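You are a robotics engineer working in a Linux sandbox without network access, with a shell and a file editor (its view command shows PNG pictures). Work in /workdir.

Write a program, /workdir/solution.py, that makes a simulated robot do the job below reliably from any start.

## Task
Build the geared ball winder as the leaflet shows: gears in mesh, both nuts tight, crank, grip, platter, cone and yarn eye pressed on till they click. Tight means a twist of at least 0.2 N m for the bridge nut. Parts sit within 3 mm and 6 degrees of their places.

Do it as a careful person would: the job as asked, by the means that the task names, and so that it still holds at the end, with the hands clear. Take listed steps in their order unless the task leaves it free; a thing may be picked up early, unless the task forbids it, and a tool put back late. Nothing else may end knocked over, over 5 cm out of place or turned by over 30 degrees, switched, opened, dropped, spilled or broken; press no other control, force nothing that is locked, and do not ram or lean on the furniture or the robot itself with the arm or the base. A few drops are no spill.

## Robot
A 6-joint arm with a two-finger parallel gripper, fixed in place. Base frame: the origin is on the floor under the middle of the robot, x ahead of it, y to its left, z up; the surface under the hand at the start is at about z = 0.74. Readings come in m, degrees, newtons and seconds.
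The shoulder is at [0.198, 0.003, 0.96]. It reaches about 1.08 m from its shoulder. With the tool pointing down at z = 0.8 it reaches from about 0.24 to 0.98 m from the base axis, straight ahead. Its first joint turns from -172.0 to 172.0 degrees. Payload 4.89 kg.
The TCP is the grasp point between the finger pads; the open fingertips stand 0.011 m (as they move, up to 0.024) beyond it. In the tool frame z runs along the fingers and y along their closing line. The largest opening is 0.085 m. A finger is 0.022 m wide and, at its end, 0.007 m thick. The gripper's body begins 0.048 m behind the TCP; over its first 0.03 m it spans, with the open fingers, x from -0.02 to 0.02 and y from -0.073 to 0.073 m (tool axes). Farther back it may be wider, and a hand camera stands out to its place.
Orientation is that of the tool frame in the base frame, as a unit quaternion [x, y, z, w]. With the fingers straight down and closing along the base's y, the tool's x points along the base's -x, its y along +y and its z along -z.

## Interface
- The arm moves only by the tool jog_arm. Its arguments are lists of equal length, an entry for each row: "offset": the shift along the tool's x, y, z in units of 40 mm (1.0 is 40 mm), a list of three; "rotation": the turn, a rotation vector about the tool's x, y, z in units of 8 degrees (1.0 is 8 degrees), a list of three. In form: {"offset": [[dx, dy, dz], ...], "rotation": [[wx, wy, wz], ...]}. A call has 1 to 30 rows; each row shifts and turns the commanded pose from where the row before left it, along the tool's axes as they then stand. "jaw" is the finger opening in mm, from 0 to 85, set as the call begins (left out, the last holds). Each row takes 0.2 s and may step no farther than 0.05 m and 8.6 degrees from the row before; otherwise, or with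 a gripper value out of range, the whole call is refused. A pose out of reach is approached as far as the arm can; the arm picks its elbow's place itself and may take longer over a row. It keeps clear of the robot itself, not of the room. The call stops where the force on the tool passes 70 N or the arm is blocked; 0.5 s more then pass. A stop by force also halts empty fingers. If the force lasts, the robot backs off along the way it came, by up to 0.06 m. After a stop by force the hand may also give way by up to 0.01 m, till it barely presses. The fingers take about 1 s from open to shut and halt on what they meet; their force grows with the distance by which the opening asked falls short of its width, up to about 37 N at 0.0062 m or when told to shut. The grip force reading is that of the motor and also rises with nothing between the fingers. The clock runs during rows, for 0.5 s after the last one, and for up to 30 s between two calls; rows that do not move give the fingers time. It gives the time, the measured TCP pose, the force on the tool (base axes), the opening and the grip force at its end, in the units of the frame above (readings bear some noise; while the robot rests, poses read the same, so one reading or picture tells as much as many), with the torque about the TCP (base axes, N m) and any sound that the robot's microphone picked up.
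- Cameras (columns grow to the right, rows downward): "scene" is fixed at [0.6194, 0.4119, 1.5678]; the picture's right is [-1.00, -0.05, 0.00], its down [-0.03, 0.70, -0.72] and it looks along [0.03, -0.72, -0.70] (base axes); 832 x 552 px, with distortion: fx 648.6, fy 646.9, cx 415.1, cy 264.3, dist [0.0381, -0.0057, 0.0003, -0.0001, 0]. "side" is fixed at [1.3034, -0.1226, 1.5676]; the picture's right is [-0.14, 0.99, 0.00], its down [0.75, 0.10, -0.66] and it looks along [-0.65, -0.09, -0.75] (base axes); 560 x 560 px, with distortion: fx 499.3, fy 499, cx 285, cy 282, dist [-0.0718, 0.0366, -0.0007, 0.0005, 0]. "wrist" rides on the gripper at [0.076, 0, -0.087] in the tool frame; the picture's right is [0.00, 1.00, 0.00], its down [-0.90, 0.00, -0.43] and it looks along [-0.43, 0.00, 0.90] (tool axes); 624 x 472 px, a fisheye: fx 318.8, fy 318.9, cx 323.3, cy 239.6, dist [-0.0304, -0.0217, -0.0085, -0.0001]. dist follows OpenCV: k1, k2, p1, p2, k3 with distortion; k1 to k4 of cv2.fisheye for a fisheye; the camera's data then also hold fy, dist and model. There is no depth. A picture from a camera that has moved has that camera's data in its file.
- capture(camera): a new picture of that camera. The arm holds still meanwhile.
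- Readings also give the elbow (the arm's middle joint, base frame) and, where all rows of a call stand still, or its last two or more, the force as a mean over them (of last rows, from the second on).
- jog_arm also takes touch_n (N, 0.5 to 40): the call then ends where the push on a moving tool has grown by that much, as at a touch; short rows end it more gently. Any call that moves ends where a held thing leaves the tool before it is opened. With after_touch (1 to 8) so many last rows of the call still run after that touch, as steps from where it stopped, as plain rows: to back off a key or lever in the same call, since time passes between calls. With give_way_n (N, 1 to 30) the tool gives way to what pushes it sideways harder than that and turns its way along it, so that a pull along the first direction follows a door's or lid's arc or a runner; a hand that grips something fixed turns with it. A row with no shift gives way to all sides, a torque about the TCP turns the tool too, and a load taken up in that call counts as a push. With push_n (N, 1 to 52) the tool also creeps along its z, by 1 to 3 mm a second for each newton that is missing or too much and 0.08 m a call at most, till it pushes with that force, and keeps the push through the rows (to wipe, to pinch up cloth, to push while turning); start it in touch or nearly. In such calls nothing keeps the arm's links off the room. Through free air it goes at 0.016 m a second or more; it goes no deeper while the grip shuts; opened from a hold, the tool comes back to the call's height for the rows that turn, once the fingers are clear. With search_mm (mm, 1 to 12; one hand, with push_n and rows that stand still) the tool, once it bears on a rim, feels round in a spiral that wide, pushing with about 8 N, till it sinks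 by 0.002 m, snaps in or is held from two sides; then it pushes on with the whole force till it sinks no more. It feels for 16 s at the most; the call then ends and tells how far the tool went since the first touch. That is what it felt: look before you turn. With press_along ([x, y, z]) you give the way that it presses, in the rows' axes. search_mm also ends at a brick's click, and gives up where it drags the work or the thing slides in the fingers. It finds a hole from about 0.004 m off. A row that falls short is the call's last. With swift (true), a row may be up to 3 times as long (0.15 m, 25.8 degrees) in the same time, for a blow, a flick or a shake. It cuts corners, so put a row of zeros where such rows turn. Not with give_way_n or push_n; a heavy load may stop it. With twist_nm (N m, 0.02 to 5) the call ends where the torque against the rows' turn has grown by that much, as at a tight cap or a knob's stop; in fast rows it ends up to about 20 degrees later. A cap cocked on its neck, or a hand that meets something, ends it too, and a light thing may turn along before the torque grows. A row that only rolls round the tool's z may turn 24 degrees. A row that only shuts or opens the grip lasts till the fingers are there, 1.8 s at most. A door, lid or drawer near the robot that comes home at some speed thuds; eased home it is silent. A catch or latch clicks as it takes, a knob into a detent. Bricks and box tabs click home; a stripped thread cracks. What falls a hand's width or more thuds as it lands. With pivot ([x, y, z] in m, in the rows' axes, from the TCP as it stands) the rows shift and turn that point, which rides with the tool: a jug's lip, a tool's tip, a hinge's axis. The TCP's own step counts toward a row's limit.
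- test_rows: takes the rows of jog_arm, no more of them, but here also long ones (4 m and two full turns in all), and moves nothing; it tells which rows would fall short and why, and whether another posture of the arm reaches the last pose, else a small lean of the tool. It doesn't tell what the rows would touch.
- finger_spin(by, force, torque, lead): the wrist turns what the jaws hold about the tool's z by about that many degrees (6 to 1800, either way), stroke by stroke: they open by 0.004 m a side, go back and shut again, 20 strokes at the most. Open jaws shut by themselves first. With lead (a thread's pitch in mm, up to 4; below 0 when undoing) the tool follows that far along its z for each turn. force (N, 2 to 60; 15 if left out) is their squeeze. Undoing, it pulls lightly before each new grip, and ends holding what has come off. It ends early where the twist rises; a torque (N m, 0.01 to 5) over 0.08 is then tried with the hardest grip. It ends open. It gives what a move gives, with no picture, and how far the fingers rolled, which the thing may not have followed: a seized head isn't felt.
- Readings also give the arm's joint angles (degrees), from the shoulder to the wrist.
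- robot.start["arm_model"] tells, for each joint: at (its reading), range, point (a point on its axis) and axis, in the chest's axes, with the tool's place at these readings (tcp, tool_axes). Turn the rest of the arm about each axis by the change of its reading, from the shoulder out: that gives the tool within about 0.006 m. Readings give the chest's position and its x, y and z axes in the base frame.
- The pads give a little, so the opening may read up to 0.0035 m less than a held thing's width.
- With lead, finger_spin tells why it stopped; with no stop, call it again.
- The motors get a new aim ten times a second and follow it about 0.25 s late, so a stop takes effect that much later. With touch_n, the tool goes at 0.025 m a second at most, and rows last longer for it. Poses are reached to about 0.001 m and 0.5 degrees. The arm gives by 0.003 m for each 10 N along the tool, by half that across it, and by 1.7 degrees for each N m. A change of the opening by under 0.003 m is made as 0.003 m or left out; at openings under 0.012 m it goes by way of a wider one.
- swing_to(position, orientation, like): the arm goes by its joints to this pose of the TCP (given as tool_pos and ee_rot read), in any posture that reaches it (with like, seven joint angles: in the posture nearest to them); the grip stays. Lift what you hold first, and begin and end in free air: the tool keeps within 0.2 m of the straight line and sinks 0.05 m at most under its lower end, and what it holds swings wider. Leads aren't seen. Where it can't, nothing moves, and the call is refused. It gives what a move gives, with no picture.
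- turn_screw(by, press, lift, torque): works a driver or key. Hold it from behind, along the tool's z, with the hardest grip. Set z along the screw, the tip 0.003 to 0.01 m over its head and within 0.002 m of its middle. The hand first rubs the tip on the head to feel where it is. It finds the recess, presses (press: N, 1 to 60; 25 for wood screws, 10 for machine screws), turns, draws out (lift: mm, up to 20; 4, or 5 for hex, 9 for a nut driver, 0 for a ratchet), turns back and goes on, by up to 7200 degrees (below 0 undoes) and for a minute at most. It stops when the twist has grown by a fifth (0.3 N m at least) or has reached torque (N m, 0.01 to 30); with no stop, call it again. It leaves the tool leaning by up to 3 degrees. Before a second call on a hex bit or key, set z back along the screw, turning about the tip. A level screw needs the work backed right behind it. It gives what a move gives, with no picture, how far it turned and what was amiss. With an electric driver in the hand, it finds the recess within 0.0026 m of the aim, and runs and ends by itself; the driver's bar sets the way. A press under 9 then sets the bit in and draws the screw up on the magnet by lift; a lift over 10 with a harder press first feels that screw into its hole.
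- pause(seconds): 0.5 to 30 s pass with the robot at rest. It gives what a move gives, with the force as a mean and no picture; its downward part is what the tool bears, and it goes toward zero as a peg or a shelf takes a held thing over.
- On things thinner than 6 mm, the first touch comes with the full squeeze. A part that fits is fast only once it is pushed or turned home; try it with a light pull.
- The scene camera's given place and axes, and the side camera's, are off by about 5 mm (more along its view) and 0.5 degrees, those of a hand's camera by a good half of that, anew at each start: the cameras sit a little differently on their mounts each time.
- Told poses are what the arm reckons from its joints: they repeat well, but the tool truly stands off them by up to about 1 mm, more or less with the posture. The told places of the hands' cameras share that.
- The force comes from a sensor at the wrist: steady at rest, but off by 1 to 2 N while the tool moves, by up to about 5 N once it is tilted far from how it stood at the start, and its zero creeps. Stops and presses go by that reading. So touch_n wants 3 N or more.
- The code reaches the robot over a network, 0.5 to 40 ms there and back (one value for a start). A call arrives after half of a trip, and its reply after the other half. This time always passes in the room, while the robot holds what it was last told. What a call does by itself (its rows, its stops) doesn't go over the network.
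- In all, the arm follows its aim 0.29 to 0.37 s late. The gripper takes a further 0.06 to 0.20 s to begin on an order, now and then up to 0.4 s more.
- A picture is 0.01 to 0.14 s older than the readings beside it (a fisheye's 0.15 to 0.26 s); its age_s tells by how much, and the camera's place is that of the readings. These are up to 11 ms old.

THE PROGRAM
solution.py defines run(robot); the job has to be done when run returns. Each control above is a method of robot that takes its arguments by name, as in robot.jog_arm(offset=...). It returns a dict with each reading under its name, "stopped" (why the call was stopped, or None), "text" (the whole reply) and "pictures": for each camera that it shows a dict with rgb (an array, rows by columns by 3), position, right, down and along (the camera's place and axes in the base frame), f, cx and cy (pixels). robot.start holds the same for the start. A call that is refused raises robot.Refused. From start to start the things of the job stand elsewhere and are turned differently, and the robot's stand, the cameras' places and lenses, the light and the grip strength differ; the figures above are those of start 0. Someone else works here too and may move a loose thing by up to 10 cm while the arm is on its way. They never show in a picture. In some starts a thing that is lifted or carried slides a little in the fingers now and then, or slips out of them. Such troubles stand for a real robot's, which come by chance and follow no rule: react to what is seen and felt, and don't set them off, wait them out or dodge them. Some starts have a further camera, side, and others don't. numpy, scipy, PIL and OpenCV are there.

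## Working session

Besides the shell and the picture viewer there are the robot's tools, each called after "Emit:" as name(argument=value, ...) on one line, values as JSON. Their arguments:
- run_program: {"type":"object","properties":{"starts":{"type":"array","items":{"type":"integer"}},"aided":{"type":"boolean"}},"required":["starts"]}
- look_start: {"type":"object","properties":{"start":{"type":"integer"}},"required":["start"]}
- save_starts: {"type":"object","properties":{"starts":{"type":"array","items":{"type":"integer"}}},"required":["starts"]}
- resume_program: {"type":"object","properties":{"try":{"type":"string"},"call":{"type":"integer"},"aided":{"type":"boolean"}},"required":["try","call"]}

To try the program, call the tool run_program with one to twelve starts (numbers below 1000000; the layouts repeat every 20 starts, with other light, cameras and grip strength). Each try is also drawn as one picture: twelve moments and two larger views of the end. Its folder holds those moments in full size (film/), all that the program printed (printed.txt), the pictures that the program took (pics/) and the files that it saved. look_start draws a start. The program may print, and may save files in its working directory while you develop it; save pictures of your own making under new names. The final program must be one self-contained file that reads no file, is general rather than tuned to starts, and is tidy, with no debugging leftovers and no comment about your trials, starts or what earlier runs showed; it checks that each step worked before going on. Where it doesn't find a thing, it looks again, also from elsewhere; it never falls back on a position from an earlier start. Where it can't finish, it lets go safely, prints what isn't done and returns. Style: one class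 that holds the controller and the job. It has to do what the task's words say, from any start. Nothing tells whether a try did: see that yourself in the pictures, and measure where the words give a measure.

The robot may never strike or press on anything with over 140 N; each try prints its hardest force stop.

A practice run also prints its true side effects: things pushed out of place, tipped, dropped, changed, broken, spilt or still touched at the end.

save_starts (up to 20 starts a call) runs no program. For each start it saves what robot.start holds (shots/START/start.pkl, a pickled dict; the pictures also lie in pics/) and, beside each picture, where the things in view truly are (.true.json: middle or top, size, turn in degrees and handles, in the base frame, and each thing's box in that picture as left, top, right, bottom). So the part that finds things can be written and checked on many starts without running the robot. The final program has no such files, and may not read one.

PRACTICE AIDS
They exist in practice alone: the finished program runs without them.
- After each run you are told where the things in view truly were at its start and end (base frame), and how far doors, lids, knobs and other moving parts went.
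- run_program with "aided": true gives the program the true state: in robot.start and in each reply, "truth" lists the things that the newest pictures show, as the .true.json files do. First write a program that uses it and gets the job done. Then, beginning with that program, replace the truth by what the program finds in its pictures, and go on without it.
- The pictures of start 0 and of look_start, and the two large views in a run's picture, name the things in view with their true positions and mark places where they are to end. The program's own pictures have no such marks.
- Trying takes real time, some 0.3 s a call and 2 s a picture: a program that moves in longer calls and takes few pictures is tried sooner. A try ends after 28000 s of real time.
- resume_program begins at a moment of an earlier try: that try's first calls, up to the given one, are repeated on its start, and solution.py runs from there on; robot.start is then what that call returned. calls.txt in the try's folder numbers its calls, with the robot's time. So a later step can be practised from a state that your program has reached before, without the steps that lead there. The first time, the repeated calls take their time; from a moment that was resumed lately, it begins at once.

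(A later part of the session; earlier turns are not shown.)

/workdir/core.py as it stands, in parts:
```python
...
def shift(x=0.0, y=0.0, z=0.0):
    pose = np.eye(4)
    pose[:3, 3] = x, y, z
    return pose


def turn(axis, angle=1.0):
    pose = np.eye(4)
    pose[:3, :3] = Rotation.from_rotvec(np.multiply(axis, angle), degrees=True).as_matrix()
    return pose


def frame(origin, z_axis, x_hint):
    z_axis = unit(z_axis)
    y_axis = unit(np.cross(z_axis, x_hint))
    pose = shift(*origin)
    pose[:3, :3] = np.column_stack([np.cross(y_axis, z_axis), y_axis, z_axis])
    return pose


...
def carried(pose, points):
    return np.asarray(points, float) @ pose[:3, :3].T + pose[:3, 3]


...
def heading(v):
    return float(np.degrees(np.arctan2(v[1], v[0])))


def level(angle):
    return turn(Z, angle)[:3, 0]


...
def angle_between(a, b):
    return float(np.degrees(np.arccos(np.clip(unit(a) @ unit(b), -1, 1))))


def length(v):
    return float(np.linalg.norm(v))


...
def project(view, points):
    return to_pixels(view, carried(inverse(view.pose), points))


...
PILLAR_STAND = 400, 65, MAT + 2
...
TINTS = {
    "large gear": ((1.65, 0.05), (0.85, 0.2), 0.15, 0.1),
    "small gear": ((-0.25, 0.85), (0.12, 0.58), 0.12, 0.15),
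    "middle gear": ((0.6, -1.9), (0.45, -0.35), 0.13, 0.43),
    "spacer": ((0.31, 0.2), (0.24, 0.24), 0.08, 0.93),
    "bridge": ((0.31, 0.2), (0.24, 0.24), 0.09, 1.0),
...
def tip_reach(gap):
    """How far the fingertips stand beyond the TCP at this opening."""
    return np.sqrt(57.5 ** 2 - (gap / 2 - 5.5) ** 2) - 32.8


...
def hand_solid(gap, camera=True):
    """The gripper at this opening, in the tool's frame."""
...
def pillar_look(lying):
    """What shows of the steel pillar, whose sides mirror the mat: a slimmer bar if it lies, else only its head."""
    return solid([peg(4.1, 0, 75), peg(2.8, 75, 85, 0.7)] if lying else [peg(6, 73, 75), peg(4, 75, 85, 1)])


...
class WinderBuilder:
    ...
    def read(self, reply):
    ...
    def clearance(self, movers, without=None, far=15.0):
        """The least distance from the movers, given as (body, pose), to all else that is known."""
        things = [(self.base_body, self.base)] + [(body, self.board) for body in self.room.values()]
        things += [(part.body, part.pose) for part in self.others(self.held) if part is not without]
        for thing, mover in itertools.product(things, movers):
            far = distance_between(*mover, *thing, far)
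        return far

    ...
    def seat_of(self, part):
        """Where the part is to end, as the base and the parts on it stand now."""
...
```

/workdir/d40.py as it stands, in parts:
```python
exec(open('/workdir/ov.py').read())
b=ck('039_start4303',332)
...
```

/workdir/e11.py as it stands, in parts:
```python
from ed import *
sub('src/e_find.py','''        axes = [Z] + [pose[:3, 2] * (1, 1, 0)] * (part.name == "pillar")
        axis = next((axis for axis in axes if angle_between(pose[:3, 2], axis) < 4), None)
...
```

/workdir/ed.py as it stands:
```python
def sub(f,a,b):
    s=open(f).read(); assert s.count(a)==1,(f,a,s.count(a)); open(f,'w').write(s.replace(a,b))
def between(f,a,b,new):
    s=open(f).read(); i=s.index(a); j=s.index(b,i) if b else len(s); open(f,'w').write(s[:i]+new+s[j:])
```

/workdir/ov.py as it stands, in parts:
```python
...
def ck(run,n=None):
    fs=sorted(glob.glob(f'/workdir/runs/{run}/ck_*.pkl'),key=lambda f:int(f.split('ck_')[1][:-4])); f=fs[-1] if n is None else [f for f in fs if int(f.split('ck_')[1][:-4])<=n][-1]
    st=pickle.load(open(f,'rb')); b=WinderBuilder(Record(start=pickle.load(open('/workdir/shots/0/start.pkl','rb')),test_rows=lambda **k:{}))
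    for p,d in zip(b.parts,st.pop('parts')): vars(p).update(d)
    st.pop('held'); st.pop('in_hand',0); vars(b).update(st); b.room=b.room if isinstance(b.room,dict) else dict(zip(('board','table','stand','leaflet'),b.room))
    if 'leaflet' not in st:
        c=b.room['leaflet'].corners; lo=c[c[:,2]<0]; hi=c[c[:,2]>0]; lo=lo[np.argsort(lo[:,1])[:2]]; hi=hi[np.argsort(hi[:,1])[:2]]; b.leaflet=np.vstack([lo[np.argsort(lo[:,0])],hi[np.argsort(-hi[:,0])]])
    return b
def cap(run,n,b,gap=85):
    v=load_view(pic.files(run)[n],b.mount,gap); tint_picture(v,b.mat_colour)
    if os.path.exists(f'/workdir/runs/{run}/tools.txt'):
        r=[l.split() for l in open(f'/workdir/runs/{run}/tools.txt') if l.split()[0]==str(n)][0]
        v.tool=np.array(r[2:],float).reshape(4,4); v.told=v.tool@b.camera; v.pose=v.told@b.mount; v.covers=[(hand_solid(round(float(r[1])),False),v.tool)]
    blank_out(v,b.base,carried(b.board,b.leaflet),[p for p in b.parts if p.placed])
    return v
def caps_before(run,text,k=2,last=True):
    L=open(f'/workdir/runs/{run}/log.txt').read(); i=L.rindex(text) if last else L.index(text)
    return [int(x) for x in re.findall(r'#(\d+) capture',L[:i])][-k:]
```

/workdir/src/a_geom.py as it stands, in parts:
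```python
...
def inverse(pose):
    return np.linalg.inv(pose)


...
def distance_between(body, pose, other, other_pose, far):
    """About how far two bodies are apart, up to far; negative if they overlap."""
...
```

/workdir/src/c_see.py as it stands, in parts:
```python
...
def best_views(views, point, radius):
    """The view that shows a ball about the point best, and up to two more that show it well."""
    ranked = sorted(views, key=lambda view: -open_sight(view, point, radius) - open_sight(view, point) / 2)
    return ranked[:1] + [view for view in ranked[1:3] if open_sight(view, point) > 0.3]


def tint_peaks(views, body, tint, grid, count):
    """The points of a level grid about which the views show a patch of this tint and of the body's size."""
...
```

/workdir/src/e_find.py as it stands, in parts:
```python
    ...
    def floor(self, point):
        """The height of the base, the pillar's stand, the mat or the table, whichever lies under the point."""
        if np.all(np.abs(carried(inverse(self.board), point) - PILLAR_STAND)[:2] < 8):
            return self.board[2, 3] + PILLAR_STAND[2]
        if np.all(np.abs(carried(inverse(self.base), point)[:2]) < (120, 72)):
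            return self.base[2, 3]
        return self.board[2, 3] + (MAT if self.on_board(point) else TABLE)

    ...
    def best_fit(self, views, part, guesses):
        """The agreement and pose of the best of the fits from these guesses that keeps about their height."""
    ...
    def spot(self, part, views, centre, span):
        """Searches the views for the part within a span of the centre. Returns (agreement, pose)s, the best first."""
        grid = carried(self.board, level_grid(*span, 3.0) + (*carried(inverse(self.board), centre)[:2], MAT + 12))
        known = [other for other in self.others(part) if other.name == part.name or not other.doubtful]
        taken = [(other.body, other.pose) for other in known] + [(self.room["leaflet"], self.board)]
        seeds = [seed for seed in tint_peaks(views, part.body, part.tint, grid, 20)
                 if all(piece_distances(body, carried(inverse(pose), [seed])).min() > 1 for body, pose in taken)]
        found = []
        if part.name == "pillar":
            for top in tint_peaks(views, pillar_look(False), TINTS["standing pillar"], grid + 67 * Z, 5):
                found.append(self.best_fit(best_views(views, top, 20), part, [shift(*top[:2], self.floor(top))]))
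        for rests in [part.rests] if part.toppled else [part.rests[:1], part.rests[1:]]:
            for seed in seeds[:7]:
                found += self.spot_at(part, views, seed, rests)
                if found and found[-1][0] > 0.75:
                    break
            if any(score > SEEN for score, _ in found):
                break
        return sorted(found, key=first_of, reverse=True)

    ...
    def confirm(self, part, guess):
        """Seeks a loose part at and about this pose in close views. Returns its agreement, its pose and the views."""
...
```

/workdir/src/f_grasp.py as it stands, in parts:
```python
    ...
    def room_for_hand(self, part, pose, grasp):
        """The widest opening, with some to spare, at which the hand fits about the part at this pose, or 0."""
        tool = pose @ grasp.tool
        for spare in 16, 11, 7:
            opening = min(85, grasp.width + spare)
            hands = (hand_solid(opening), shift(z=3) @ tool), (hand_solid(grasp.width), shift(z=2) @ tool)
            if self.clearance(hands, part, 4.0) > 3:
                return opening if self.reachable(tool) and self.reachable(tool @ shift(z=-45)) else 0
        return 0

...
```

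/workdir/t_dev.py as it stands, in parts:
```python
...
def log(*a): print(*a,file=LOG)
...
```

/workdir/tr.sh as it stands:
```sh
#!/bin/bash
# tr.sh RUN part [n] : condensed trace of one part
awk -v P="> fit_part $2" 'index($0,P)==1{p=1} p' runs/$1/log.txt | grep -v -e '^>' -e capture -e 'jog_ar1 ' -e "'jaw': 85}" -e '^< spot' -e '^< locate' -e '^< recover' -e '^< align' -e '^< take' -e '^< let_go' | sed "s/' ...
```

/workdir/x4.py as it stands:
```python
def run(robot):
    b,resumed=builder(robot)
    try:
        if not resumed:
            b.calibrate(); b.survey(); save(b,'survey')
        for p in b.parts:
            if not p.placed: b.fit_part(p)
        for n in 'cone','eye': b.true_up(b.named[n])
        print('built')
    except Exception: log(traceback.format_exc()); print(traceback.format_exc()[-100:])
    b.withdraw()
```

```bash
cd /workdir && grep -oE "#[0-9]+ capture" runs/041_start403/log.txt | tr -d '#' | awk '$1>320 && $1<400 {printf "%s ",$1}'; cat > d41.py <<'E'
exec(open('/workdir/ov.py').read())
run=sys.argv[1]; ims=[]
for n in map(int,sys.argv[2:]):
    b=ck(run,n); v=cap(run,n,b); im=np.uint8(255*(v.rgb[...,::-1]/255.)**.8).copy()
    pts=carried(b.board@shift(*PILLAR_STAND),[(0,0,z) for z in range(0,86,5)])
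    px=project(v,pts); c=px[9]
    if not np.isfinite(c).all(): c=np.array([312,236])
    x0=int(np.clip(c[0]-110,0,624-220)); y0=int(np.clip(c[1]-110,0,472-220))
    im=cv2.resize(im[y0:y0+220,x0:x0+220],(440,440),interpolation=cv2.INTER_CUBIC)
    for p in px:
        if np.isfinite(p).all() and abs(p).max()<2000: cv2.circle(im,(int(2*(p[0]-x0)),int(2*(p[1]-y0))),2,(0,0,255),-1)
    cv2.putText(im,str(n),(5,20),0,0.7,(0,255,255),2); ims.append(im)
while len(ims)%4: ims.append(ims[0]*0)
cv2.imwrite('v/a.png',np.vstack([np.hstack(ims[i:i+4]) for i in range(0,len(ims),4)]))
E
OMP_NUM_THREADS=1 python3 d41.py 041_start403 $(grep -oE "#[0-9]+ capture" runs/041_start403/log.txt | tr -d '#' | awk '$1>320 && $1<400 {printf "%s ",$1}' | cut -d' ' -f1-12)
```

```text
323 327 332 338 343 352 356 365 371 375 387 391 395 399 
```

View /workdir/v/a.png

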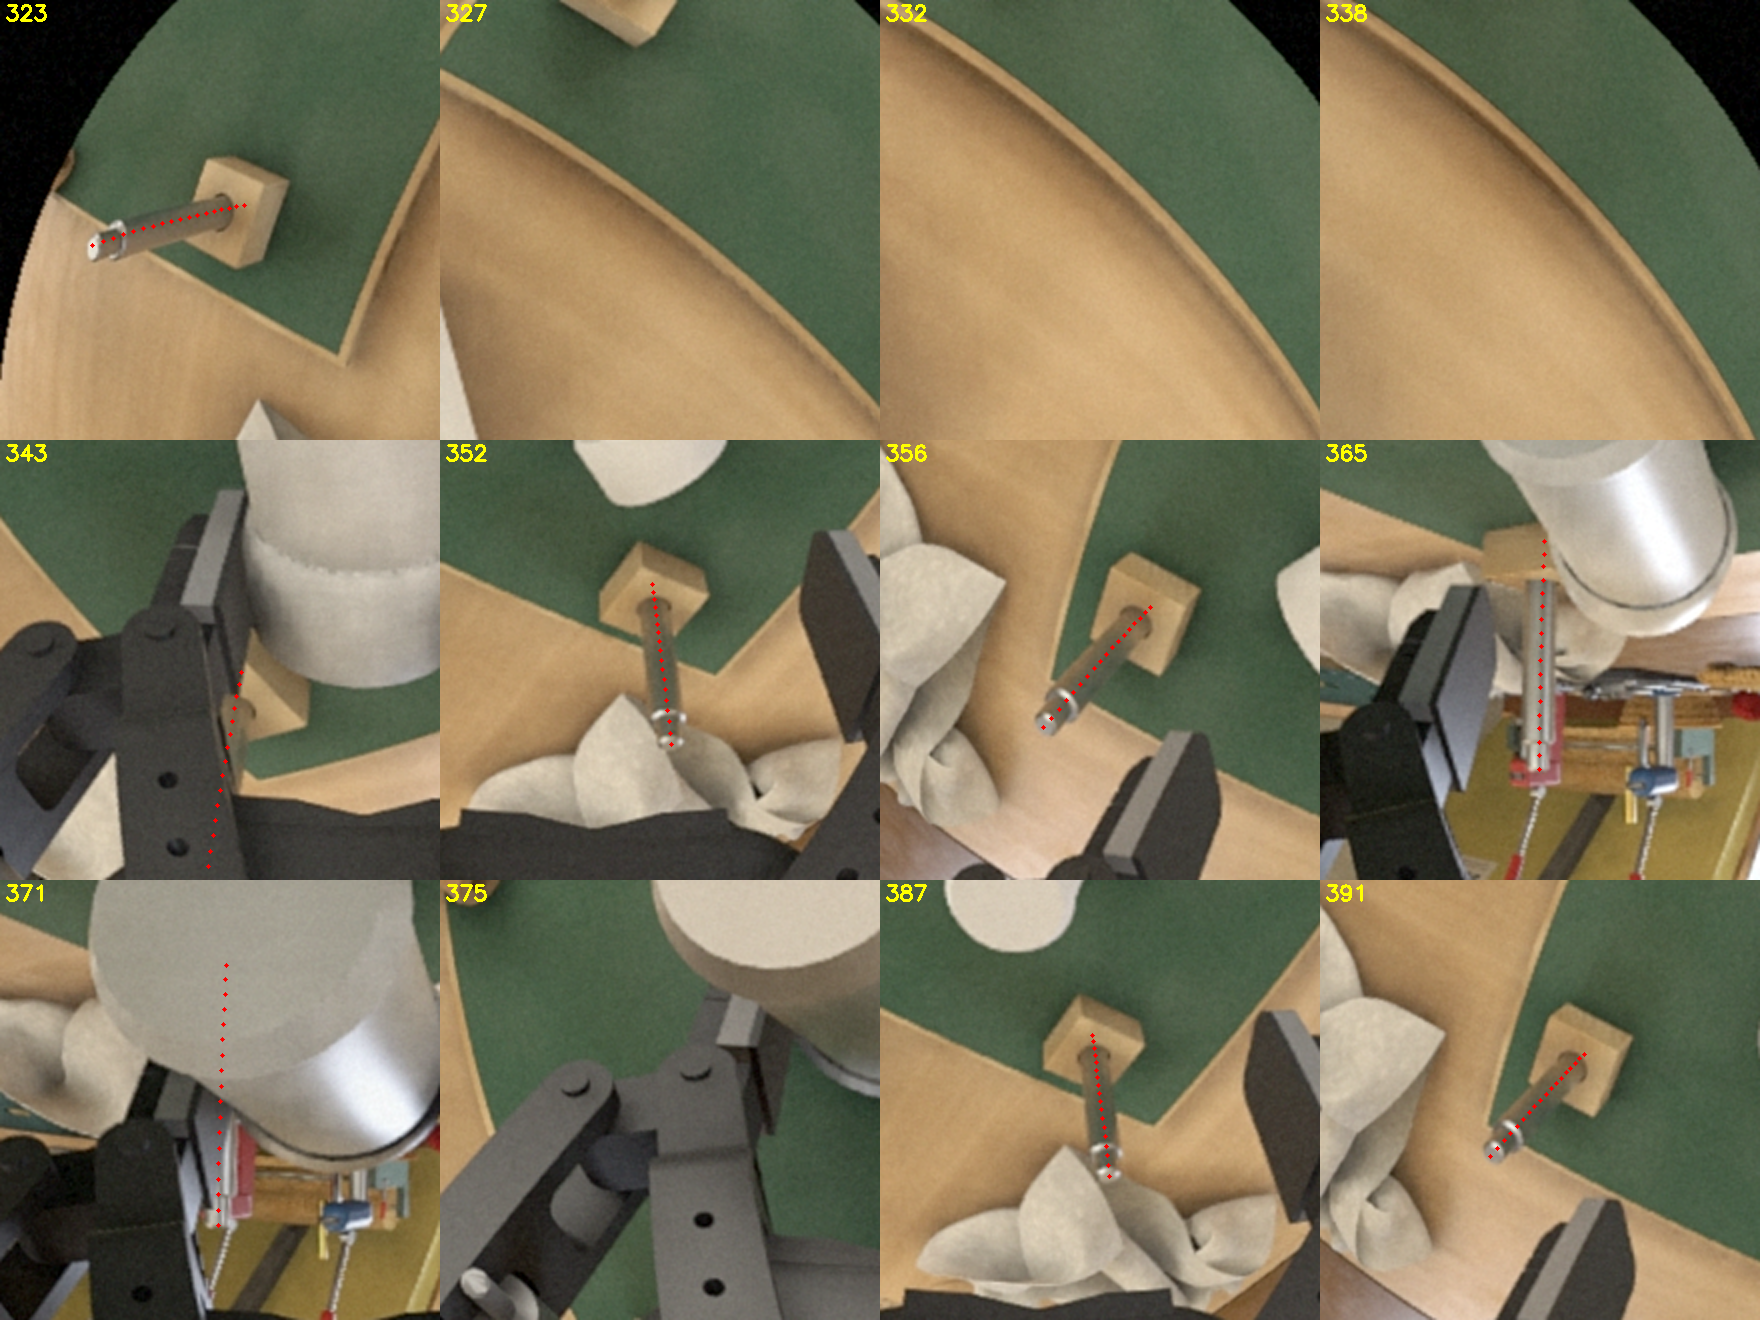

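```bash
cd /workdir && for r in 041_start403 041_start423; do awk 'index($0,"> fit_part pillar")==1{p=1} p' runs/$r/log.txt | grep -oE "#[0-9]+ capture" | tr -d '#' | head -4 | awk '{printf "%s ",$1}'; echo; done; W=150 ./tr.sh 041_start403 grip 60 | grep -v "test:" | head -30;  A=$(awk 'index($0,"> fit_part pillar")==1{p=1} p' runs/041_start403/log.txt | grep -oE "#[0-9]+ capture" | tr -d '#' | head -4 | awk '{printf "%s ",$1}'); OMP_NUM_THREADS=1 python3 d41.py 041_start403 $A; cp v/a.png v/b.png; A=$(awk 'index($0,"> fit_part pillar")==1{p=1} p' runs/041_start423/log.txt | grep -oE "#[0-9]+ capture" | tr -d '#' | head -4 | awk '{printf "%s ",$1}'); OMP_NUM_THREADS=1 python3 d41.py 041_start423 $A; python3 -c "
import cv2,numpy as np
cv2.imwrite('v/a.png',np.vstack([cv2.imread('v/b.png'),cv2.imread('v/a.png')]))"
```

```text
693 697 703 710 
678 682 688 695 
  #425 t1002 j5 {'jaw': 85.0} p[ 62.8  -0.4 154.4] F[ 0.5  1.  -0.9] g85.2   
  #427 t1007 j22  p[443.6 -87.   83.4] F[ 0.6  0.8 -0.4] g85.2   
  #431 t1012 j13  p[418.5 -76.4  82.8] F[ 1.1  0.6 -0.3] g85.2   
< confirm 20s True 0.87 [414.25 -78.3  -11.74] tilt81.8 yaw-61.7  
```

View /workdir/v/a.png

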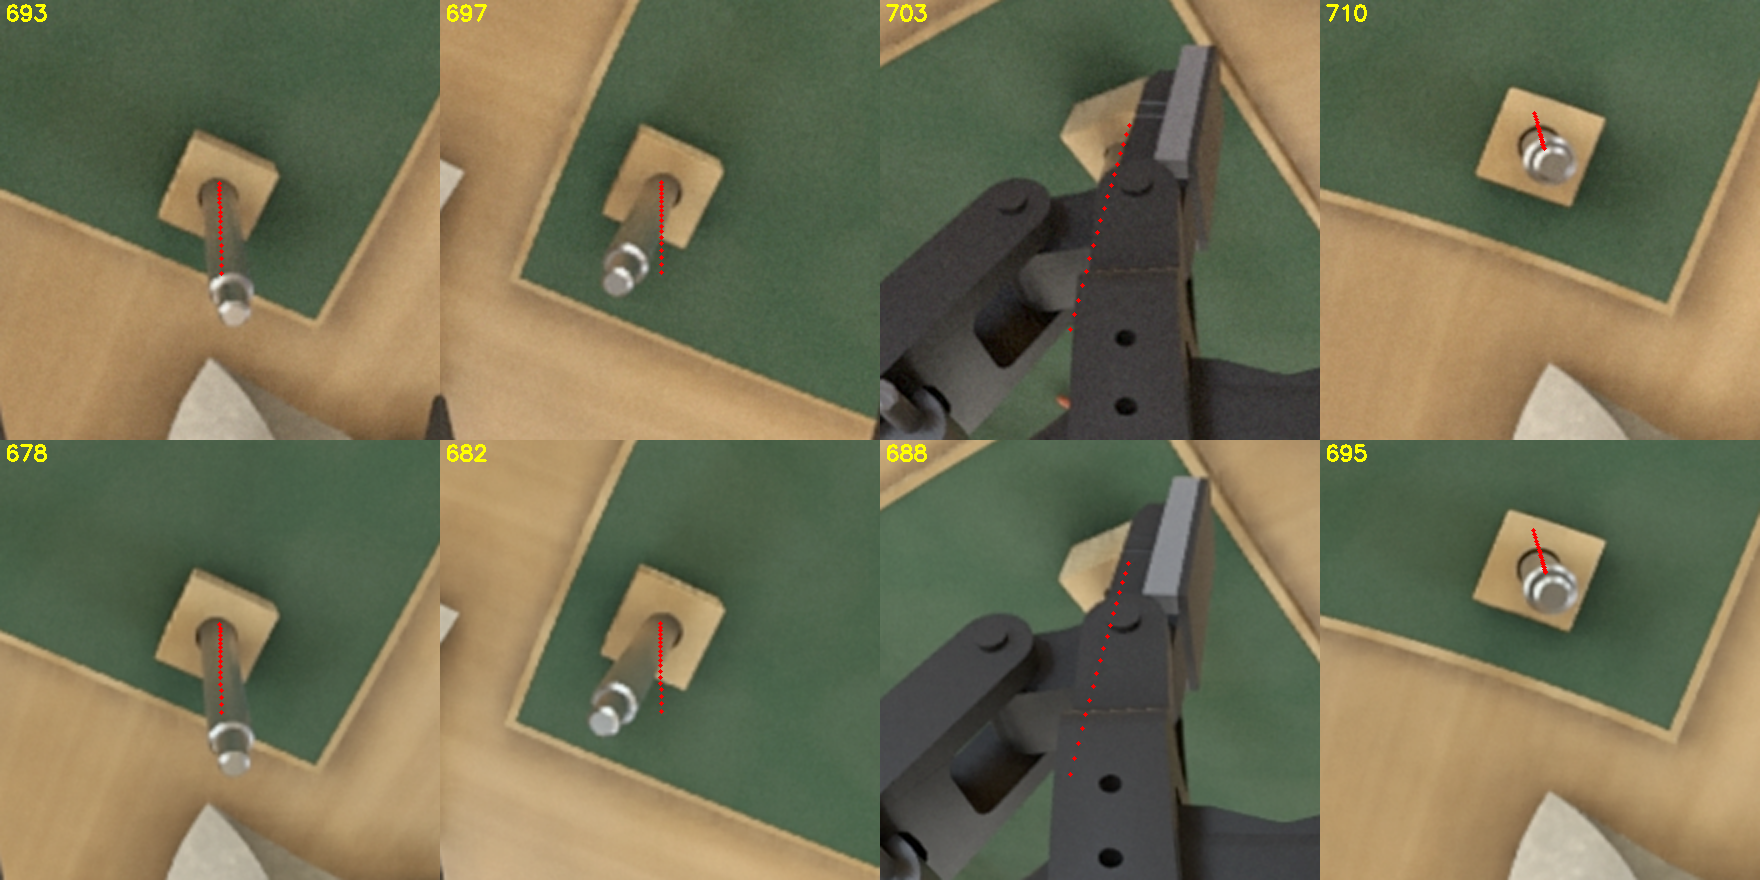

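```bash
cd /workdir && awk 'index($0,"> fit_part grip")==1{p=1} p' runs/041_start403/log.txt | grep -v "test" | grep -E "^  #|^< " | cut -c1-130 | sed -n 6,30p; cat > d42.py <<'E'
exec(open('/workdir/ov.py').read())
run='041_start403'
b=ck(run,690)
pil=b.board@shift(*PILLAR_STAND)
for l in open(f'runs/{run}/tools.txt'):
    r=l.split(); n=int(r[0])
    if 430<n<670:
        tool=np.array(r[2:],float).reshape(4,4)
        print(n,r[1],carried(inverse(b.board),tool[:3,3]).round(),[round(distance_between(hand_solid(42),tool@shift(z=-k),b.named['pillar'].body,pil,60.),1) for k in (0,10,20,30,40)])
E
OMP_NUM_THREADS=1 python3 d42.py; grep -n "def frame" -A8 src/a_geom.py; grep -n "def tint_peaks" -A22 src/c_see.py
```

```text
  #432 t1013 jog_ar1  p[418.6 -76.4  82.8] F[ 1.3  0.3 -0.2] g85.2   
  #433 capture
< spot 9s 0.87 [414.25 -78.31 -11.74] tilt81.7 yaw-59.0 
< confirm 20s True 0.87 [414.25 -78.3  -11.74] tilt81.8 yaw-61.7  
< locate 20s  
< righting 84s 42 leans 20 62 cost 10.8 [360.16 -59.49 -21.13] tilt0.0 yaw-135.2 
  #632 t1034 jog_ar5 {'jaw': 42.0} p[417.7 -75.8  82.9] F[ 1.1  0.4 -0.1] g42.0   
  #634 t1036 jog_ar5  p[ 436.  -114.5   42.6] F[0.  0.9 1. ] g42.0   
  #635 t1037 jog_ar1  p[ 435.9 -114.5   42.7] F[0.  1.2 0.2] g42.0   
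  #636 capture
  #637 t1038 jog_ar1  p[ 436.7 -115.    41.6] F[-0.1  1.6  0.5] g42.0   
  #638 t1040 jog_ar10 {'touch_n': 7} p[ 429.8 -102.9    6.5] F[-0.6  1.7  0.2] g42.0   
  #639 t1043 jog_ar7 {'jaw': 0} p[ 429.8 -103.1    6.6] F[-0.6  1.8  0.4] g25.7   
< close_on 6s  sup 0.94
  #640 t1044 jog_ar4 {'touch_n': 8} p[ 429.9 -103.4   26.8] F[ 0.2  1.2 -0.1] g25.7   
  #641 t1045 jog_ar1  p[ 429.9 -103.4   26.5] F[0.3 1.  0. ] g25.7   
  #642 capture
< check_hand 1s in_hand [-21.2   -0.11  27.1 ] axis[ 0.89  0.   -0.46] x1.1 sup 0.73  n43 
< take 10s  
  #644 t1051 jog_ar19  p[370.1 -49.   22.3] F[-0.4  0.7 -1.1] g25.7   
  #645 t1052 jog_ar1  p[370.3 -49.2  22.2] F[-0.6  0.7 -1.2] g25.7   
  #646 capture
< check_hand 2s in_hand [-21.27   0.01  27.28] axis[ 0.89 -0.   -0.46] x0.9 sup 0.77  n43 
  #647 t1054 jog_ar1  p[370.3 -49.7  16.6] F[-0.5  1.5 -0.7] g25.7   
  #648 t1056 jog_ar7 {'touch_n': 3} p[370.3 -49.2  10.7] F[ 0.   1.3 -0.6] g25.7 stopped in row 7: TOUCH's line, as far along as t
433 85.2 [418. -77.  83.] [60.0, 60.0, 60.0, 60.0, 60.0]
636 42.0 [ 436. -115.   43.] [60.0, 60.0, 60.0, 60.0, 60.0]
642 25.7 [ 430. -104.   27.] [60.0, 60.0, 60.0, 60.0, 60.0]
646 25.7 [370. -50.  22.] [np.float64(8.2), np.float64(0.6), np.float64(-5.3), np.float64(-10.8), np.float64(-12.8)]
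658 85.2 [377. -52.  90.] [60.0, 60.0, 60.0, 60.0, 60.0]
662 85.2 [352. -42.  90.] [np.float64(55.1), np.float64(57.5), 60.0, 60.0, 60.0]
667 42.0 [360. -60.  59.] [60.0, 60.0, 60.0, 60.0, 60.0]
44:def frame(origin, z_axis, x_hint):
45-    z_axis = unit(z_axis)
46-    y_axis = unit(np.cross(z_axis, x_hint))
47-    pose = shift(*origin)
48-    pose[:3, :3] = np.column_stack([np.cross(y_axis, z_axis), y_axis, z_axis])
49-    return pose
50-
51-
52-def inverse(pose):
196:def tint_peaks(views, body, tint, grid, count):
197-    """The points of a level grid about which the views show a patch of this tint and of the body's size."""
198-    spacing = length(grid[0, 1] - grid[0, 0])
199-    total, weight = 0, 0.05
200-    for view in views:
201-        sight = open_sight(view, grid)
202-        total = total + sight * likeness(sample(view.tints, project(view, grid)), tint)
203-        weight = weight + sight
204-    spread = np.sort(np.ptp(body.corners, axis=0))[1] / spacing / 3.5
205-    tinted = np.float32(total / weight)
206-    score = cv2.GaussianBlur(tinted, (0, 0), spread) - 0.8 * cv2.GaussianBlur(tinted, (0, 0), 2.5 * spread)
207-    peaks = np.argwhere((score == cv2.dilate(score, np.ones((2 * int(2 * spread) + 1,) * 2))) & (score > 0.06))
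208-    return [grid[tuple(peak)] for peak in sorted(peaks, key=lambda peak: -score[tuple(peak)])[:count]]
209-
210-
211-def tint_matches(view, part, rests, seed, floor, count):
212-    """Resting poses near the seed whose silhouettes best match the part's tint there, the best upright among them."""
213-    body, found = part.body, []
214-    patch, wide = patch_around(view, seed, body.radius + 6), patch_around(view, seed, (body.radius + 6) * 79 / 47, 80)
215-    tinted = likeness(sample(view.tints, wide.pixels), part.tint)
216-    slopes = np.column_stack([project(view, seed + axis) - project(view, seed) for axis in (X, Y)])
217-    for rest in rests:
218-        period = max(part.period, 1) if abs(rest[2, 2]) > 0.999 else 360
```

```bash
cd /workdir && cat > e14.py <<'E'
from ed import *
sub('src/f_grasp.py','''        """The widest opening, with some to spare, at which the hand fits about the part at this pose, or 0."""
        tool = pose @ grasp.tool
        for spare in 16, 11, 7:
            opening = min(85, grasp.width + spare)
            hands = (hand_solid(opening), shift(z=3) @ tool), (hand_solid(grasp.width), shift(z=2) @ tool)
            if self.clearance(hands, part, 4.0) > 3:
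''','''        """The widest opening, with some to spare, at which the hand fits about the part at this pose and can be drawn
        back from it; or 0."""
        tool = pose @ grasp.tool
        for spare in 16, 11, 7:
            opening = min(85, grasp.width + spare)
            hands = [(hand_solid(opening), shift(z=3) @ tool @ shift(z=-back)) for back in (0, 14, 28, 42)]
            if self.clearance(hands + [(hand_solid(grasp.width), shift(z=2) @ tool)], part, 4.0) > 3:
''')
sub('src/e_find.py','''            for top in tint_peaks(views, pillar_look(False), TINTS["standing pillar"], grid + 67 * Z, 5):
                found.append(self.best_fit(best_views(views, top, 20), part, [shift(*top[:2], self.floor(top))]))
''','''            stand = carried(self.board, PILLAR_STAND)
            leaning = [frame(stand, Z + 0.13 * level(angle), X) for angle in range(0, 360, 30)]
            if length((centre - stand)[:2]) < 40:
                found.append(self.best_fit(best_views(views, stand + 40 * Z, 40), part, leaning))
            for top in tint_peaks(views, pillar_look(False), TINTS["standing pillar"], grid + 67 * Z, 5):
                found.append(self.best_fit(best_views(views, top, 20), part, [shift(*top[:2], self.floor(top))]))
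''')
E
python3 e14.py; ./build.sh x4.py; grep -n "def best_views" -A10 src/c_see.py; cat > d43.py <<'E'
exec(open('/workdir/ov.py').read())
import time
for run,caps in ('041_start403',(693,697)),('041_start423',(678,682)),('041_start423',(695,699)),('041_start412',None),('041_start416',None):
    if caps is None:
        L=open(f'runs/{run}/log.txt').read(); caps=[int(x) for x in re.findall(r'#(\d+) capture',L[L.index('> fit_part pillar'):])][:2]
    b=ck(run,caps[0]); p=b.named['pillar']
    vs=[cap(run,n,b) for n in caps]
    b.close_views=lambda *a:vs
    t=time.time(); s,pose,_=b.confirm(p,p.pose)
    print(run,caps,round(s,2),carried(inverse(b.board),pose[:3,3]).round(1),round(angle_between(pose[:3,2],Z),1),round(heading((inverse(b.board)@pose)[:3,2])),round(time.time()-t,1))
E
OMP_NUM_THREADS=1 python3 d43.py
```

```text
190:def best_views(views, point, radius):
191-    """The view that shows a ball about the point best, and up to two more that show it well."""
192-    ranked = sorted(views, key=lambda view: -open_sight(view, point, radius) - open_sight(view, point) / 2)
193-    return ranked[:1] + [view for view in ranked[1:3] if open_sight(view, point) > 0.3]
194-
195-
196-def tint_peaks(views, body, tint, grid, count):
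197-    """The points of a level grid about which the views show a patch of this tint and of the body's size."""
198-    spacing = length(grid[0, 1] - grid[0, 0])
199-    total, weight = 0, 0.05
200-    for view in views:
041_start403 (693, 697) 0.63 [399.5  63.3 -18.1] 8.9 43 4.1
041_start423 (678, 682) 0.71 [399.1  61.9 -17.8] 11.7 43 4.2
041_start423 (695, 699) 0.61 [410.2  72.1 -21. ] 0.0 -69 9.0
041_start412 [497, 501] 0.67 [399.7  66.3 -19. ] 0.0 29 12.7
041_start416 [545, 549] 0.7 [400.1  64.4 -19. ] 0.0 19 0.2
```

```bash
cd /workdir && W=150 ./tr.sh 041_start403 bridge 60 | grep -v "test:" | head -42; cat src/g_place.py
```

```text
< top_grasp 0s 70 
  #190 t302 j5 {'jaw': 70.0} p[ 10.  -56.8  68.8] F[ 0.7  0.1 -0.5] g70.0   
  #192 t305 j11  p[-369.5   54.3   45.1] F[0.9 0.9 0.1] g70.0   
  #196 t310 j10 {'touch_n': 7} p[-369.8   54.1    7.7] F[1.  0.3 0. ] g70.0   
  #197 t312 j7 {'jaw': 0} p[-369.8   54.1    7.9] F[1.  0.3 0.5] g54.1   
< close_on 8s  sup 0.98
  #198 t314 j4 {'touch_n': 8} p[-369.6   54.3   27.2] F[-0.3  0.  -1.9] g54.1   
< check_hand 5s in_hand [29.28 -0.05 21.06] axis[ 0.   -0.01 -1.  ] x89.8 sup 0.96  n43 
  #202 t324 j30  p[-112.8   38.3   68.3] F[ 0.4  0.6 -2.1] g54.1   3s
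  #203 t327 j14  p[10.4 29.9 64.3] F[ 0.   1.6 -1.9] g54.1   
< check_hand 1s in_hand [29.27 -0.09 20.95] axis[ 0.   -0.02 -1.  ] x89.8 sup 0.85  n43 
< hover RAISED RuntimeError('there is no room for the hand at the place of the bridge') []
  #206 t330 j2  p[10.1 30.3 64. ] F[-0.1  1.8 -1.7] g54.1   
< hover RAISED RuntimeError('there is no room for the hand at the place of the bridge') []
  #208 t332 j2  p[10.1 30.3 73.9] F[ 0.3  0.9 -1.6] g54.1   
  #209 t334 j17 {'touch_n': 4} p[10.  30.5 58. ] F[ 0.9  1.  -1.8] g54.1 stopped in row 6: TOUCH
  #210 t336 j4 {'jaw': 70.0} p[10.  30.5 57.9] F[ 1.   1.1 -0.9] g70.4   
  #211 t338 j4  p[ 9.1 30.3 97.5] F[ 0.1  1.4 -0.3] g70.4   
< put_aside 4s  
  #212 t339 j3 {'jaw': 85.0} p[ 9.1 30.3 97.4] F[ 0.3  1.2 -0.4] g85.2   
  #214 t341 j6  p[ 14.9   8.1 156. ] F[ 0.3  0.6 -0.8] g85.2   
  #218 t346 j13  p[  3.7   5.4 156. ] F[ 0.5  0.9 -0.1] g85.2   
< confirm 7s True 0.76 [ 9.27  0.54 14.64] tilt0.0 yaw179.9  
== checkpoint 220 bridge
< fit_part 39s  
< top_grasp 0s 43 
  #221 t350 j5 {'jaw': 43.0} p[  3.6   5.5 155.9] F[0.4 0.8 0.1] g43.2   
  #223 t353 j9  p[  60.7 -118.4   46.2] F[0.9 1.1 0.1] g43.2   
  #227 t357 j10 {'touch_n': 7} p[  60.7 -118.1    7.7] F[0.3 0.4 0.1] g43.2   
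  #228 t360 j7 {'jaw': 0} p[  60.7 -118.1    7.7] F[0.4 0.4 0.1] g26.4   
< close_on 6s  sup 0.64
  #229 t361 j4 {'touch_n': 8} p[  60.9 -118.3   28.1] F[ 1.1  1.  -0.7] g26.4   
< check_hand 1s in_hand [-0.05 -0.16 28.78] axis[ 0.01  0.   -1.  ] x151.2 sup 0.72  n43 
  #233 t369 j25  p[10.7 56.5 73.2] F[ 0.3  0.9 -0.3] g26.4   3s
< check_hand 1s in_hand [ 0.08 -0.09 28.77] axis[ 0.01  0.   -1.  ] x151.7 sup 0.71  n43 
< hover 8s  
  #237 t374 j11 {'touch_n': 6} p[ 9.7 56.1 57.5] F[ 1.1  0.6 -0.2] g26.4 stopped in row 9: TOUCH
< insert 2s over 6.1 [ 9.84 55.7  28.71] tilt0.2 yaw120.0 
  #238 t375 j4 {'push_n': 5, } p[ 9.8 56.2 57.5] F[-0.   1.3  4.4] g26.4   
  #239 t442 finger0 {'by': 1800, 'force': 20, 'torque': 0.35, 'lead': 1.0} p[10.2 55.7 55.2] F[ 1.   0.5 -0.2] g39.3  {'fingers rolled': 1060.0, 'stro
  #240 t506 finger0 {'by': 1800, 'force': 20, 'torque': 0.35, 'lead': 1.0} p[ 9.9 55.9 54.1] F[ 0.5  1.  -1.2] g38.4  {'fingers rolled': 900.0, 'strok
  #241 t543 finger0 {'by': 1800, 'force': 20, 'torque': 0.35, 'lead': 1.0} p[ 9.8 55.9 54.7] F[ 1.2  0.7 -0.3] g38.4 the twist at the wrist rose to th

    # ------------------------------------------------------------ putting parts on the winder

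    def guides(self, part):
        """The fitted parts on whose exact pose the part's seat depends."""
        names = {"small gear": ["large gear"], "middle gear": ["large gear", "small gear"], "grip": ["crank"],
                 "eye": ["pillar"]}
        return [self.named[name] for name in names.get(part.name, [])]

    def seat_of(self, part):
        """Where the part is to end, as the base and the parts on it stand now."""
        seat, guides = self.base @ part.seat, self.guides(part)
        if part.name.endswith("gear") and guides:
            teeth = [wrapped(heading((inverse(self.base @ gear.seat) @ gear.pose)[:3, 0]) / gear.period, 1.0)
                     for gear in guides]
            ahead = teeth[0] + np.mean(wrapped(np.subtract(teeth, teeth[0]), 1.0))
            return seat @ turn(Z, ahead * part.period * (1 if part.name == "small gear" else -1))
        for guide in guides:
            standing = frame(guide.pose[:3, 3], guide.pose[:3, 2], (guide.pose if guide.period else seat)[:3, 0])
            seat[:2, 3] = (standing @ inverse(guide.seat) @ part.seat)[:2, 3]
        return seat

    def among_placed(self, view, but=None):
        """The view, with the pillar's stand and all that is on the winder noted as things that can hide others."""
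        covers = [(part.body, part.pose) for part in self.parts if part.placed and part is not but]
        return Record(**{**vars(view), "covers": view.covers + covers + [(self.room["stand"], self.board)]})

    def align(self, view):
        """Fits the base anew to this view; if it is not there, looks for it from above and raises."""
        view = self.among_placed(view)
        base = fit_pose([view], self.base_body, self.base, (1, 1, 0.1, 0, 0, 0.2), reaches=(5, 3, 2, 2))
        if edge_support([view], self.base_body, base) < SEEN - 0.15:
            self.sight_base()
            raise RuntimeError("the winder's base was not where it had been")
        self.move_base(base)

    def refit_placed(self, views, part):
        """Renews the pose of a part on the winder, which may have turned about its pin or tipped in its hole."""
        views, fits = [self.among_placed(view, part) for view in views], []
        spread = (0.2, 0.2, 0.1, 0, 0, 3) if part.period else (0.2, 0.2, 0.1, 0.4, 0.4, 0)
        last = frame(part.pose[:3, 3], Z, part.pose[:3, 0]) if part.period else part.pose
        for angle in np.arange(0, part.period or 1, 240 / part.body.radius):
            guess = last @ turn(Z, angle)
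            pose = fit_pose(views, part.body, guess, spread, guess)
            fits.append((edge_support(views, part.body, pose) + 0.1 * (not fits), pose))
            if fits[0][0] > 0.8:
                break
        support, pose = max(fits, key=first_of)
        part.pose = pose if support > SEEN else part.pose

    def hover(self):
        """Brings the held part over its seat, and lines it up by a picture that shows both. Returns the seat."""
        part = self.held
        for attempt in range(4):
            seat = self.handiest_seat(part, self.grasp)
            if seat is None:
                raise RuntimeError(f"there is no room for the hand at the place of the {part.name}")
            goal = shift(z=part.lead + 5) @ seat @ self.grasp.tool
            error = difference(self.tool, goal)
            if attempt and length(error[:3]) < 2 and length(error[3:]) < 3:
                self.move(goal)
                return seat
            self.travel(goal)
            view = self.look()
            if not self.check_hand(view):
                raise RuntimeError(f"the {part.name} has shifted in the fingers")
            self.align(view)
            for guide in self.guides(part):
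                self.refit_placed([view], guide)
        raise RuntimeError(f"the {part.name} could not be lined up with its place")

    def over(self, seat):
        """How high the held part stands over the seat."""
        return self.held_pose()[2, 3] - seat[2, 3]

    def push(self, force, rows=7, **options):
        """Presses straight down with this force."""
        self.wait(rows, push_n=force, press_along=(-self.aim[2, :3]).tolist(), **options)

    def lower(self, seat):
        """Lowers the held part till it touches. Tells whether it went as far as it goes without force."""
        touched = self.move(shift(z=-self.over(seat) - 5) @ self.aim, 2.5, touch_n=6)
        self.check_grip()
        if not touched and self.force[2] < 2.5:
            raise RuntimeError(f"the {self.held.name} met nothing at its place")
        return self.over(seat) < SLACK[self.held.joint] + 2

    def insert(self, seat):
        """Slides the held part down to its seat, feeling for the hole at a rim and for the gaps between teeth."""
        part = self.held
        for twist in 3, -6, 9, -12, 16:
            if self.lower(seat):
                return
            if part.name == "middle gear" and 8 < self.over(seat) < 15:
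                pose = self.held_pose()
                raised = shift(z=2) @ self.tool
                self.jog([raised, pose @ turn(Z, twist) @ inverse(pose) @ raised])
            elif abs(twist) < 9:
                self.push(9, search_mm=3)
                self.move(self.tool)
        if self.over(seat) > part.lead - 5:
            raise RuntimeError(f"the {part.name} did not go onto its place")

    def press_till_click(self, part, forces):
        """Presses down harder and harder till the part clicks, or till the tool has sunk more than the part can."""
        clicks, top = self.clicks, self.tool[2, 3]
        for force in forces:
            self.push(force)
            if self.clicks > clicks or top - self.tool[2, 3] > 4.5:
                break
        self.move(self.tool)
        part.fast = self.clicks > clicks

    def press_from_above(self, part):
        """Presses a part home that sits on its place, with the tips of the shut fingers."""
        top = carried(part.pose, (0, 0, part.body.corners[:, 2].max()))
        poses = [frame(top + (tip_reach(0) + 8) * Z, -Z, level(angle)) for angle in range(0, 360, 30)]
        poses = [pose for pose in poses if self.reachable(pose)
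                 and self.clearance([(hand_solid(0), shift(z=-14) @ pose)], part) > 3]
        if not poses:
            raise RuntimeError(f"there is no room to press on the {part.name}")
        above = min(poses, key=self.handy)
        self.ready_jaw(0)
        self.travel(above)
        if self.move(shift(z=-18) @ above, 2, touch_n=5):
            self.press_till_click(part, (15, 25, 34, 42))
        self.move(shift(z=25) @ above)
        self.ready_jaw(part.width + 16)

    def screw_down(self, seat):
        """Spins the held nut down its stud till it is tight."""
        nut = self.held
        self.push(5, 4)
        while not nut.fast and self.over(seat) > -2:
            turns = np.clip(self.over(seat) + 2.5, 1, 5)
            self.call(self.robot.finger_spin, by=round(360 * turns), force=20, torque=0.35, lead=1.0)
            self.lose_aim()
            nut.fast = "torque asked" in str(self.reply["stopped"])
            if self.reply["stopped"]:
                break

    def on_seat(self, part, slack):
        """Whether the part is noted as sitting on its seat, at most the slack over it."""
        seat = self.seat_of(part)
        step = difference(seat, part.pose)
        any_heading = part.joint == "thread" or part.joint == "press" and part.fast
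        turned = angle_between(part.pose[:3, 2], Z) if any_heading else turned_from(part, part.pose, seat)
        return length(step[:2]) < 2.5 and step[2] < slack and turned < 5

    def check_seat(self, part):
        """Renews from a picture how a part sits that has been let go at its place."""
        view = self.look()
        self.align(view)
        view = self.among_placed(view)
        seat = self.seat_of(part)
        resting = frame(seat[:3, 3], Z, part.pose[:3, 0])
        guesses = [shift(z=height) @ resting for height in np.arange(0, part.lead + 2, 4)]
        poses = [fit_pose([view], part.body, guess, (0.3, 0.3, 2, 0.7, 0.7, 5), guess) for guess in guesses]
        supports = [edge_support([view], part.body, pose) for pose in poses]
        best = 0 if supports[0] > max(supports) - 0.1 else np.argmax(supports)
        part.pose, part.doubtful = poses[best], supports[best] < SEEN - 0.1
```

```bash
cd /workdir && grep -l "no room for the hand at the place" runs/*/log.txt | while read f; do echo $f $(grep -o "no room for the hand at the place of the [a-z ]*" $f | sort | uniq -c); done; cat > d44.py <<'E'
exec(open('/workdir/ov.py').read())
for run in '041_start403','041_start412','041_start416','041_start404':
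  L=open(f'runs/{run}/log.txt').read()
  for name in 'large gear','small gear','middle gear','spacer','bridge','nut','platter','crank','cone','grip','pillar','eye':
    for m in re.finditer('> fit_part '+name,L):
      i=m.start(); n=int(re.findall(r'#(\d+)',L[i:])[0])
      b=ck(run,n); p=[q for q in b.parts if not q.placed][0]
      j=L.index('< insert',i) if '< insert' in L[i:] else len(L)
      seat=b.seat_of(p); out=[]
      for tips in p.tips[:1]:
        for a in p.headings[:12]:
          g=frame(tips,-Z,level(a))@shift(z=-tip_reach(p.width))
          best=[]
          for ang in np.arange(0,360,p.period or 15)[:24]:
            tool=seat@turn(Z,ang)@g
            best.append((round(b.clearance([(hand_solid(p.width+7),shift(z=3)@tool),(hand_solid(p.width),shift(z=2)@tool)],p,12.),1)))
          out.append(max(best))
      print(run,p.name,[float(x) for x in out])
  break
E
OMP_NUM_THREADS=1 python3 d44.py; grep -n "def kit_parts" -A48 src/*.py | cut -d- -f3- | cut -c1-130
```

```text
runs/030_start40/log.txt 2 no room for the hand at the place of the bridge
runs/031_start62/log.txt 2 no room for the hand at the place of the bridge
runs/035_start209/log.txt 2 no room for the hand at the place of the middle gear
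runs/041_start403/log.txt 2 no room for the hand at the place of the bridge
041_start403 large gear [9.0, 9.0, 9.0, 9.0, 9.0, 9.0, 9.0, 9.0, 9.0, 9.0, 9.0, 9.0]
041_start403 small gear [7.0, 7.0, 7.0, 7.0, 7.0, 7.0, 7.0, 7.0, 7.0, 7.0, 7.0, 7.0]
041_start403 middle gear [6.3, 6.3, 6.3, 6.3, 6.3, 6.3, 6.3, 6.3, 6.3, 6.3, 6.3, 6.3]
041_start403 spacer [6.0, 6.0, 6.0, 6.0, 6.0, 6.0, 6.0, 6.0, 6.0, 6.0, 6.0, 6.0]
041_start403 spacer [6.0, 6.0, 6.0, 6.0, 6.0, 6.0, 6.0, 6.0, 6.0, 6.0, 6.0, 6.0]
041_start403 bridge [4.1, 4.1]
041_start403 nut [7.0, 7.0, 7.0, 7.0, 7.0, 7.0, 7.0, 7.0, 7.0, 7.0, 7.0, 7.0]
041_start403 nut [7.0, 7.0, 7.0, 7.0, 7.0, 7.0, 7.0, 7.0, 7.0, 7.0, 7.0, 7.0]
041_start403 platter [6.5, 6.5, 6.5, 6.5, 6.5, 6.5, 6.5, 6.5, 6.5, 6.5, 6.5, 6.5]
041_start403 crank [5.2, 5.2, 5.2, 5.2, 5.2, 5.2]
041_start403 cone [12.0, 12.0]
041_start403 grip [9.1, 9.1, 9.1, 9.1, 9.1, 9.1, 9.1, 9.1, 9.1, 9.1, 9.1, 9.1]
041_start403 pillar [12.0, 12.0, 12.0, 12.0, 12.0, 12.0, 12.0, 12.0, 12.0, 12.0, 12.0, 12.0]
041_start403 eye [5.0, 5.0, 5.0, 5.0]
src/c_see.py:24:def kit_parts():
    """The loose parts, in the leaflet's order.

    period: the turn after which the part looks the same (0 if it is round)
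    seat, lead, joint: its place on the base, how far it slides down to there, and what holds it
    width, tips: what the fingers close on from above, and where their tips then are
    headings: the ways that the tool's x may point in that grasp
    rounds: the middle, axis and width of round stretches, by which it is taken when that grasp cannot be had
    flats: the same for pairs of faces, with the axis through both
    """
    bodies = kit_solids()

    def part(name, period, seat, lead, joint, width, tips, headings=range(0, 360, 15), rounds=None, flats=()):
        body = bodies[name]
        foot = body.corners[body.corners[:, 2] < 0.1]
        return Record(name=name, body=body, tint=TINTS[name], period=period, seat=seat, lead=lead, joint=joint,
                      width=width, tips=np.array(tips, float), headings=headings, flats=flats,
                      rounds=[(np.add(tips[0], 5 * Z), Z, width)] if rounds is None else rounds,
                      rests=resting_turns(body, period, name in ("middle gear", "spacer", "bridge")),
                      tipping=heading((body.middle[2], foot[:, 1].max())), toppled=name in ("cone", "grip", "eye"),
                      pose=None, doubtful=False, fast=joint == "loose", placed=False)

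    def rim(radius, thickness):
        return [(point, Z, thickness) for point in lathe((radius, thickness / 2), sides=8)]

    crank_seat = shift(*LARGE_PIN, WASHER + 26) @ turn(Z, 180)
    return [
        part("large gear", 12, shift(*LARGE_PIN, WASHER), 30, "loose", 26, [(0, 0, 14)], flats=rim(36, 12)),
        part("small gear", 30, shift(*SMALL_PIN, WASHER), 30, "loose", 22, [(0, 0, 14)], flats=[(18 * Z, Z, 36)]),
        part("middle gear", 22.5, shift(*MIDDLE_PIN, WASHER) @ turn(Z, 11.25), 21, "loose", 52, [(0, 0, 2.5)],
             np.arange(11.25, 360, 22.5), flats=rim(15, 12)),
        *(part("spacer", 0, shift(*stud), 39, "loose", 18, [(0, 0, 4)], flats=[(7 * Z, Z, 15)]) for stud in STUDS),
        part("bridge", 180, shift(*MIDDLE_PIN, 14.6), 24, "loose", 54, [(0, y, 1.2) for y in (-29, 29, -45, 45)],
             (90, 270), [], [((0, y, 4), X, 54) for y in (-45, 0, 45)]
             + [(point, Z, 8) for point in block((-17, 17), (-55, 0, 55), (4,))]),
        *(part("nut", 30, shift(*stud, 22.6), 17, "thread", 27, [(0, 0, 5)], range(0, 360, 30), flats=[(8 * Z, Z, 16)])
          for stud in STUDS),
        part("platter", 0, shift(*SMALL_PIN, WASHER + 26), 10, "press", 26, [(0, 0, 7)], flats=rim(30, 5)),
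        part("crank", 360, crank_seat, 10, "press", 30, [(0, 0, 3)], (0, 180, 20, 160, 200, 340),
             flats=[((36, 0, 6), Y, 17), ((23, 0, 5), X, 76), (8 * Z, Z, 16), ((32, 0, 5), Z, 10)]),
        part("cone", 360, shift(*SMALL_PIN, WASHER + 31), 16, "press", 37, [(9.6, 0, 60)], (0, 180),
             [(carried(CONE_LEAN, 22 * Z), CONE_LEAN[:3, 2], 40), (13 * Z, Z, 46)]),
        part("grip", 0, crank_seat @ shift(*CRANK_PIN, 10), 16, "press", 26, [(0, 0, 17)],
             rounds=[(24 * Z, Z, 26)], flats=[(19 * Z, Z, 38)]),
        part("pillar", 0, shift(*PILLAR_HOLE, -16), 16, "loose", 12, [(0, 0, 45)],
             rounds=[(height * Z, Z, 12) for height in (50, 65)]),
        part("eye", 180, shift(*PILLAR_HOLE, 59), 10, "press", 18, [(0, 0, 3)], (35, 145, 215, 325),
             [(10 * Z, Z, 18)], [(17 * Z, Z, 34)]),
    ]
```

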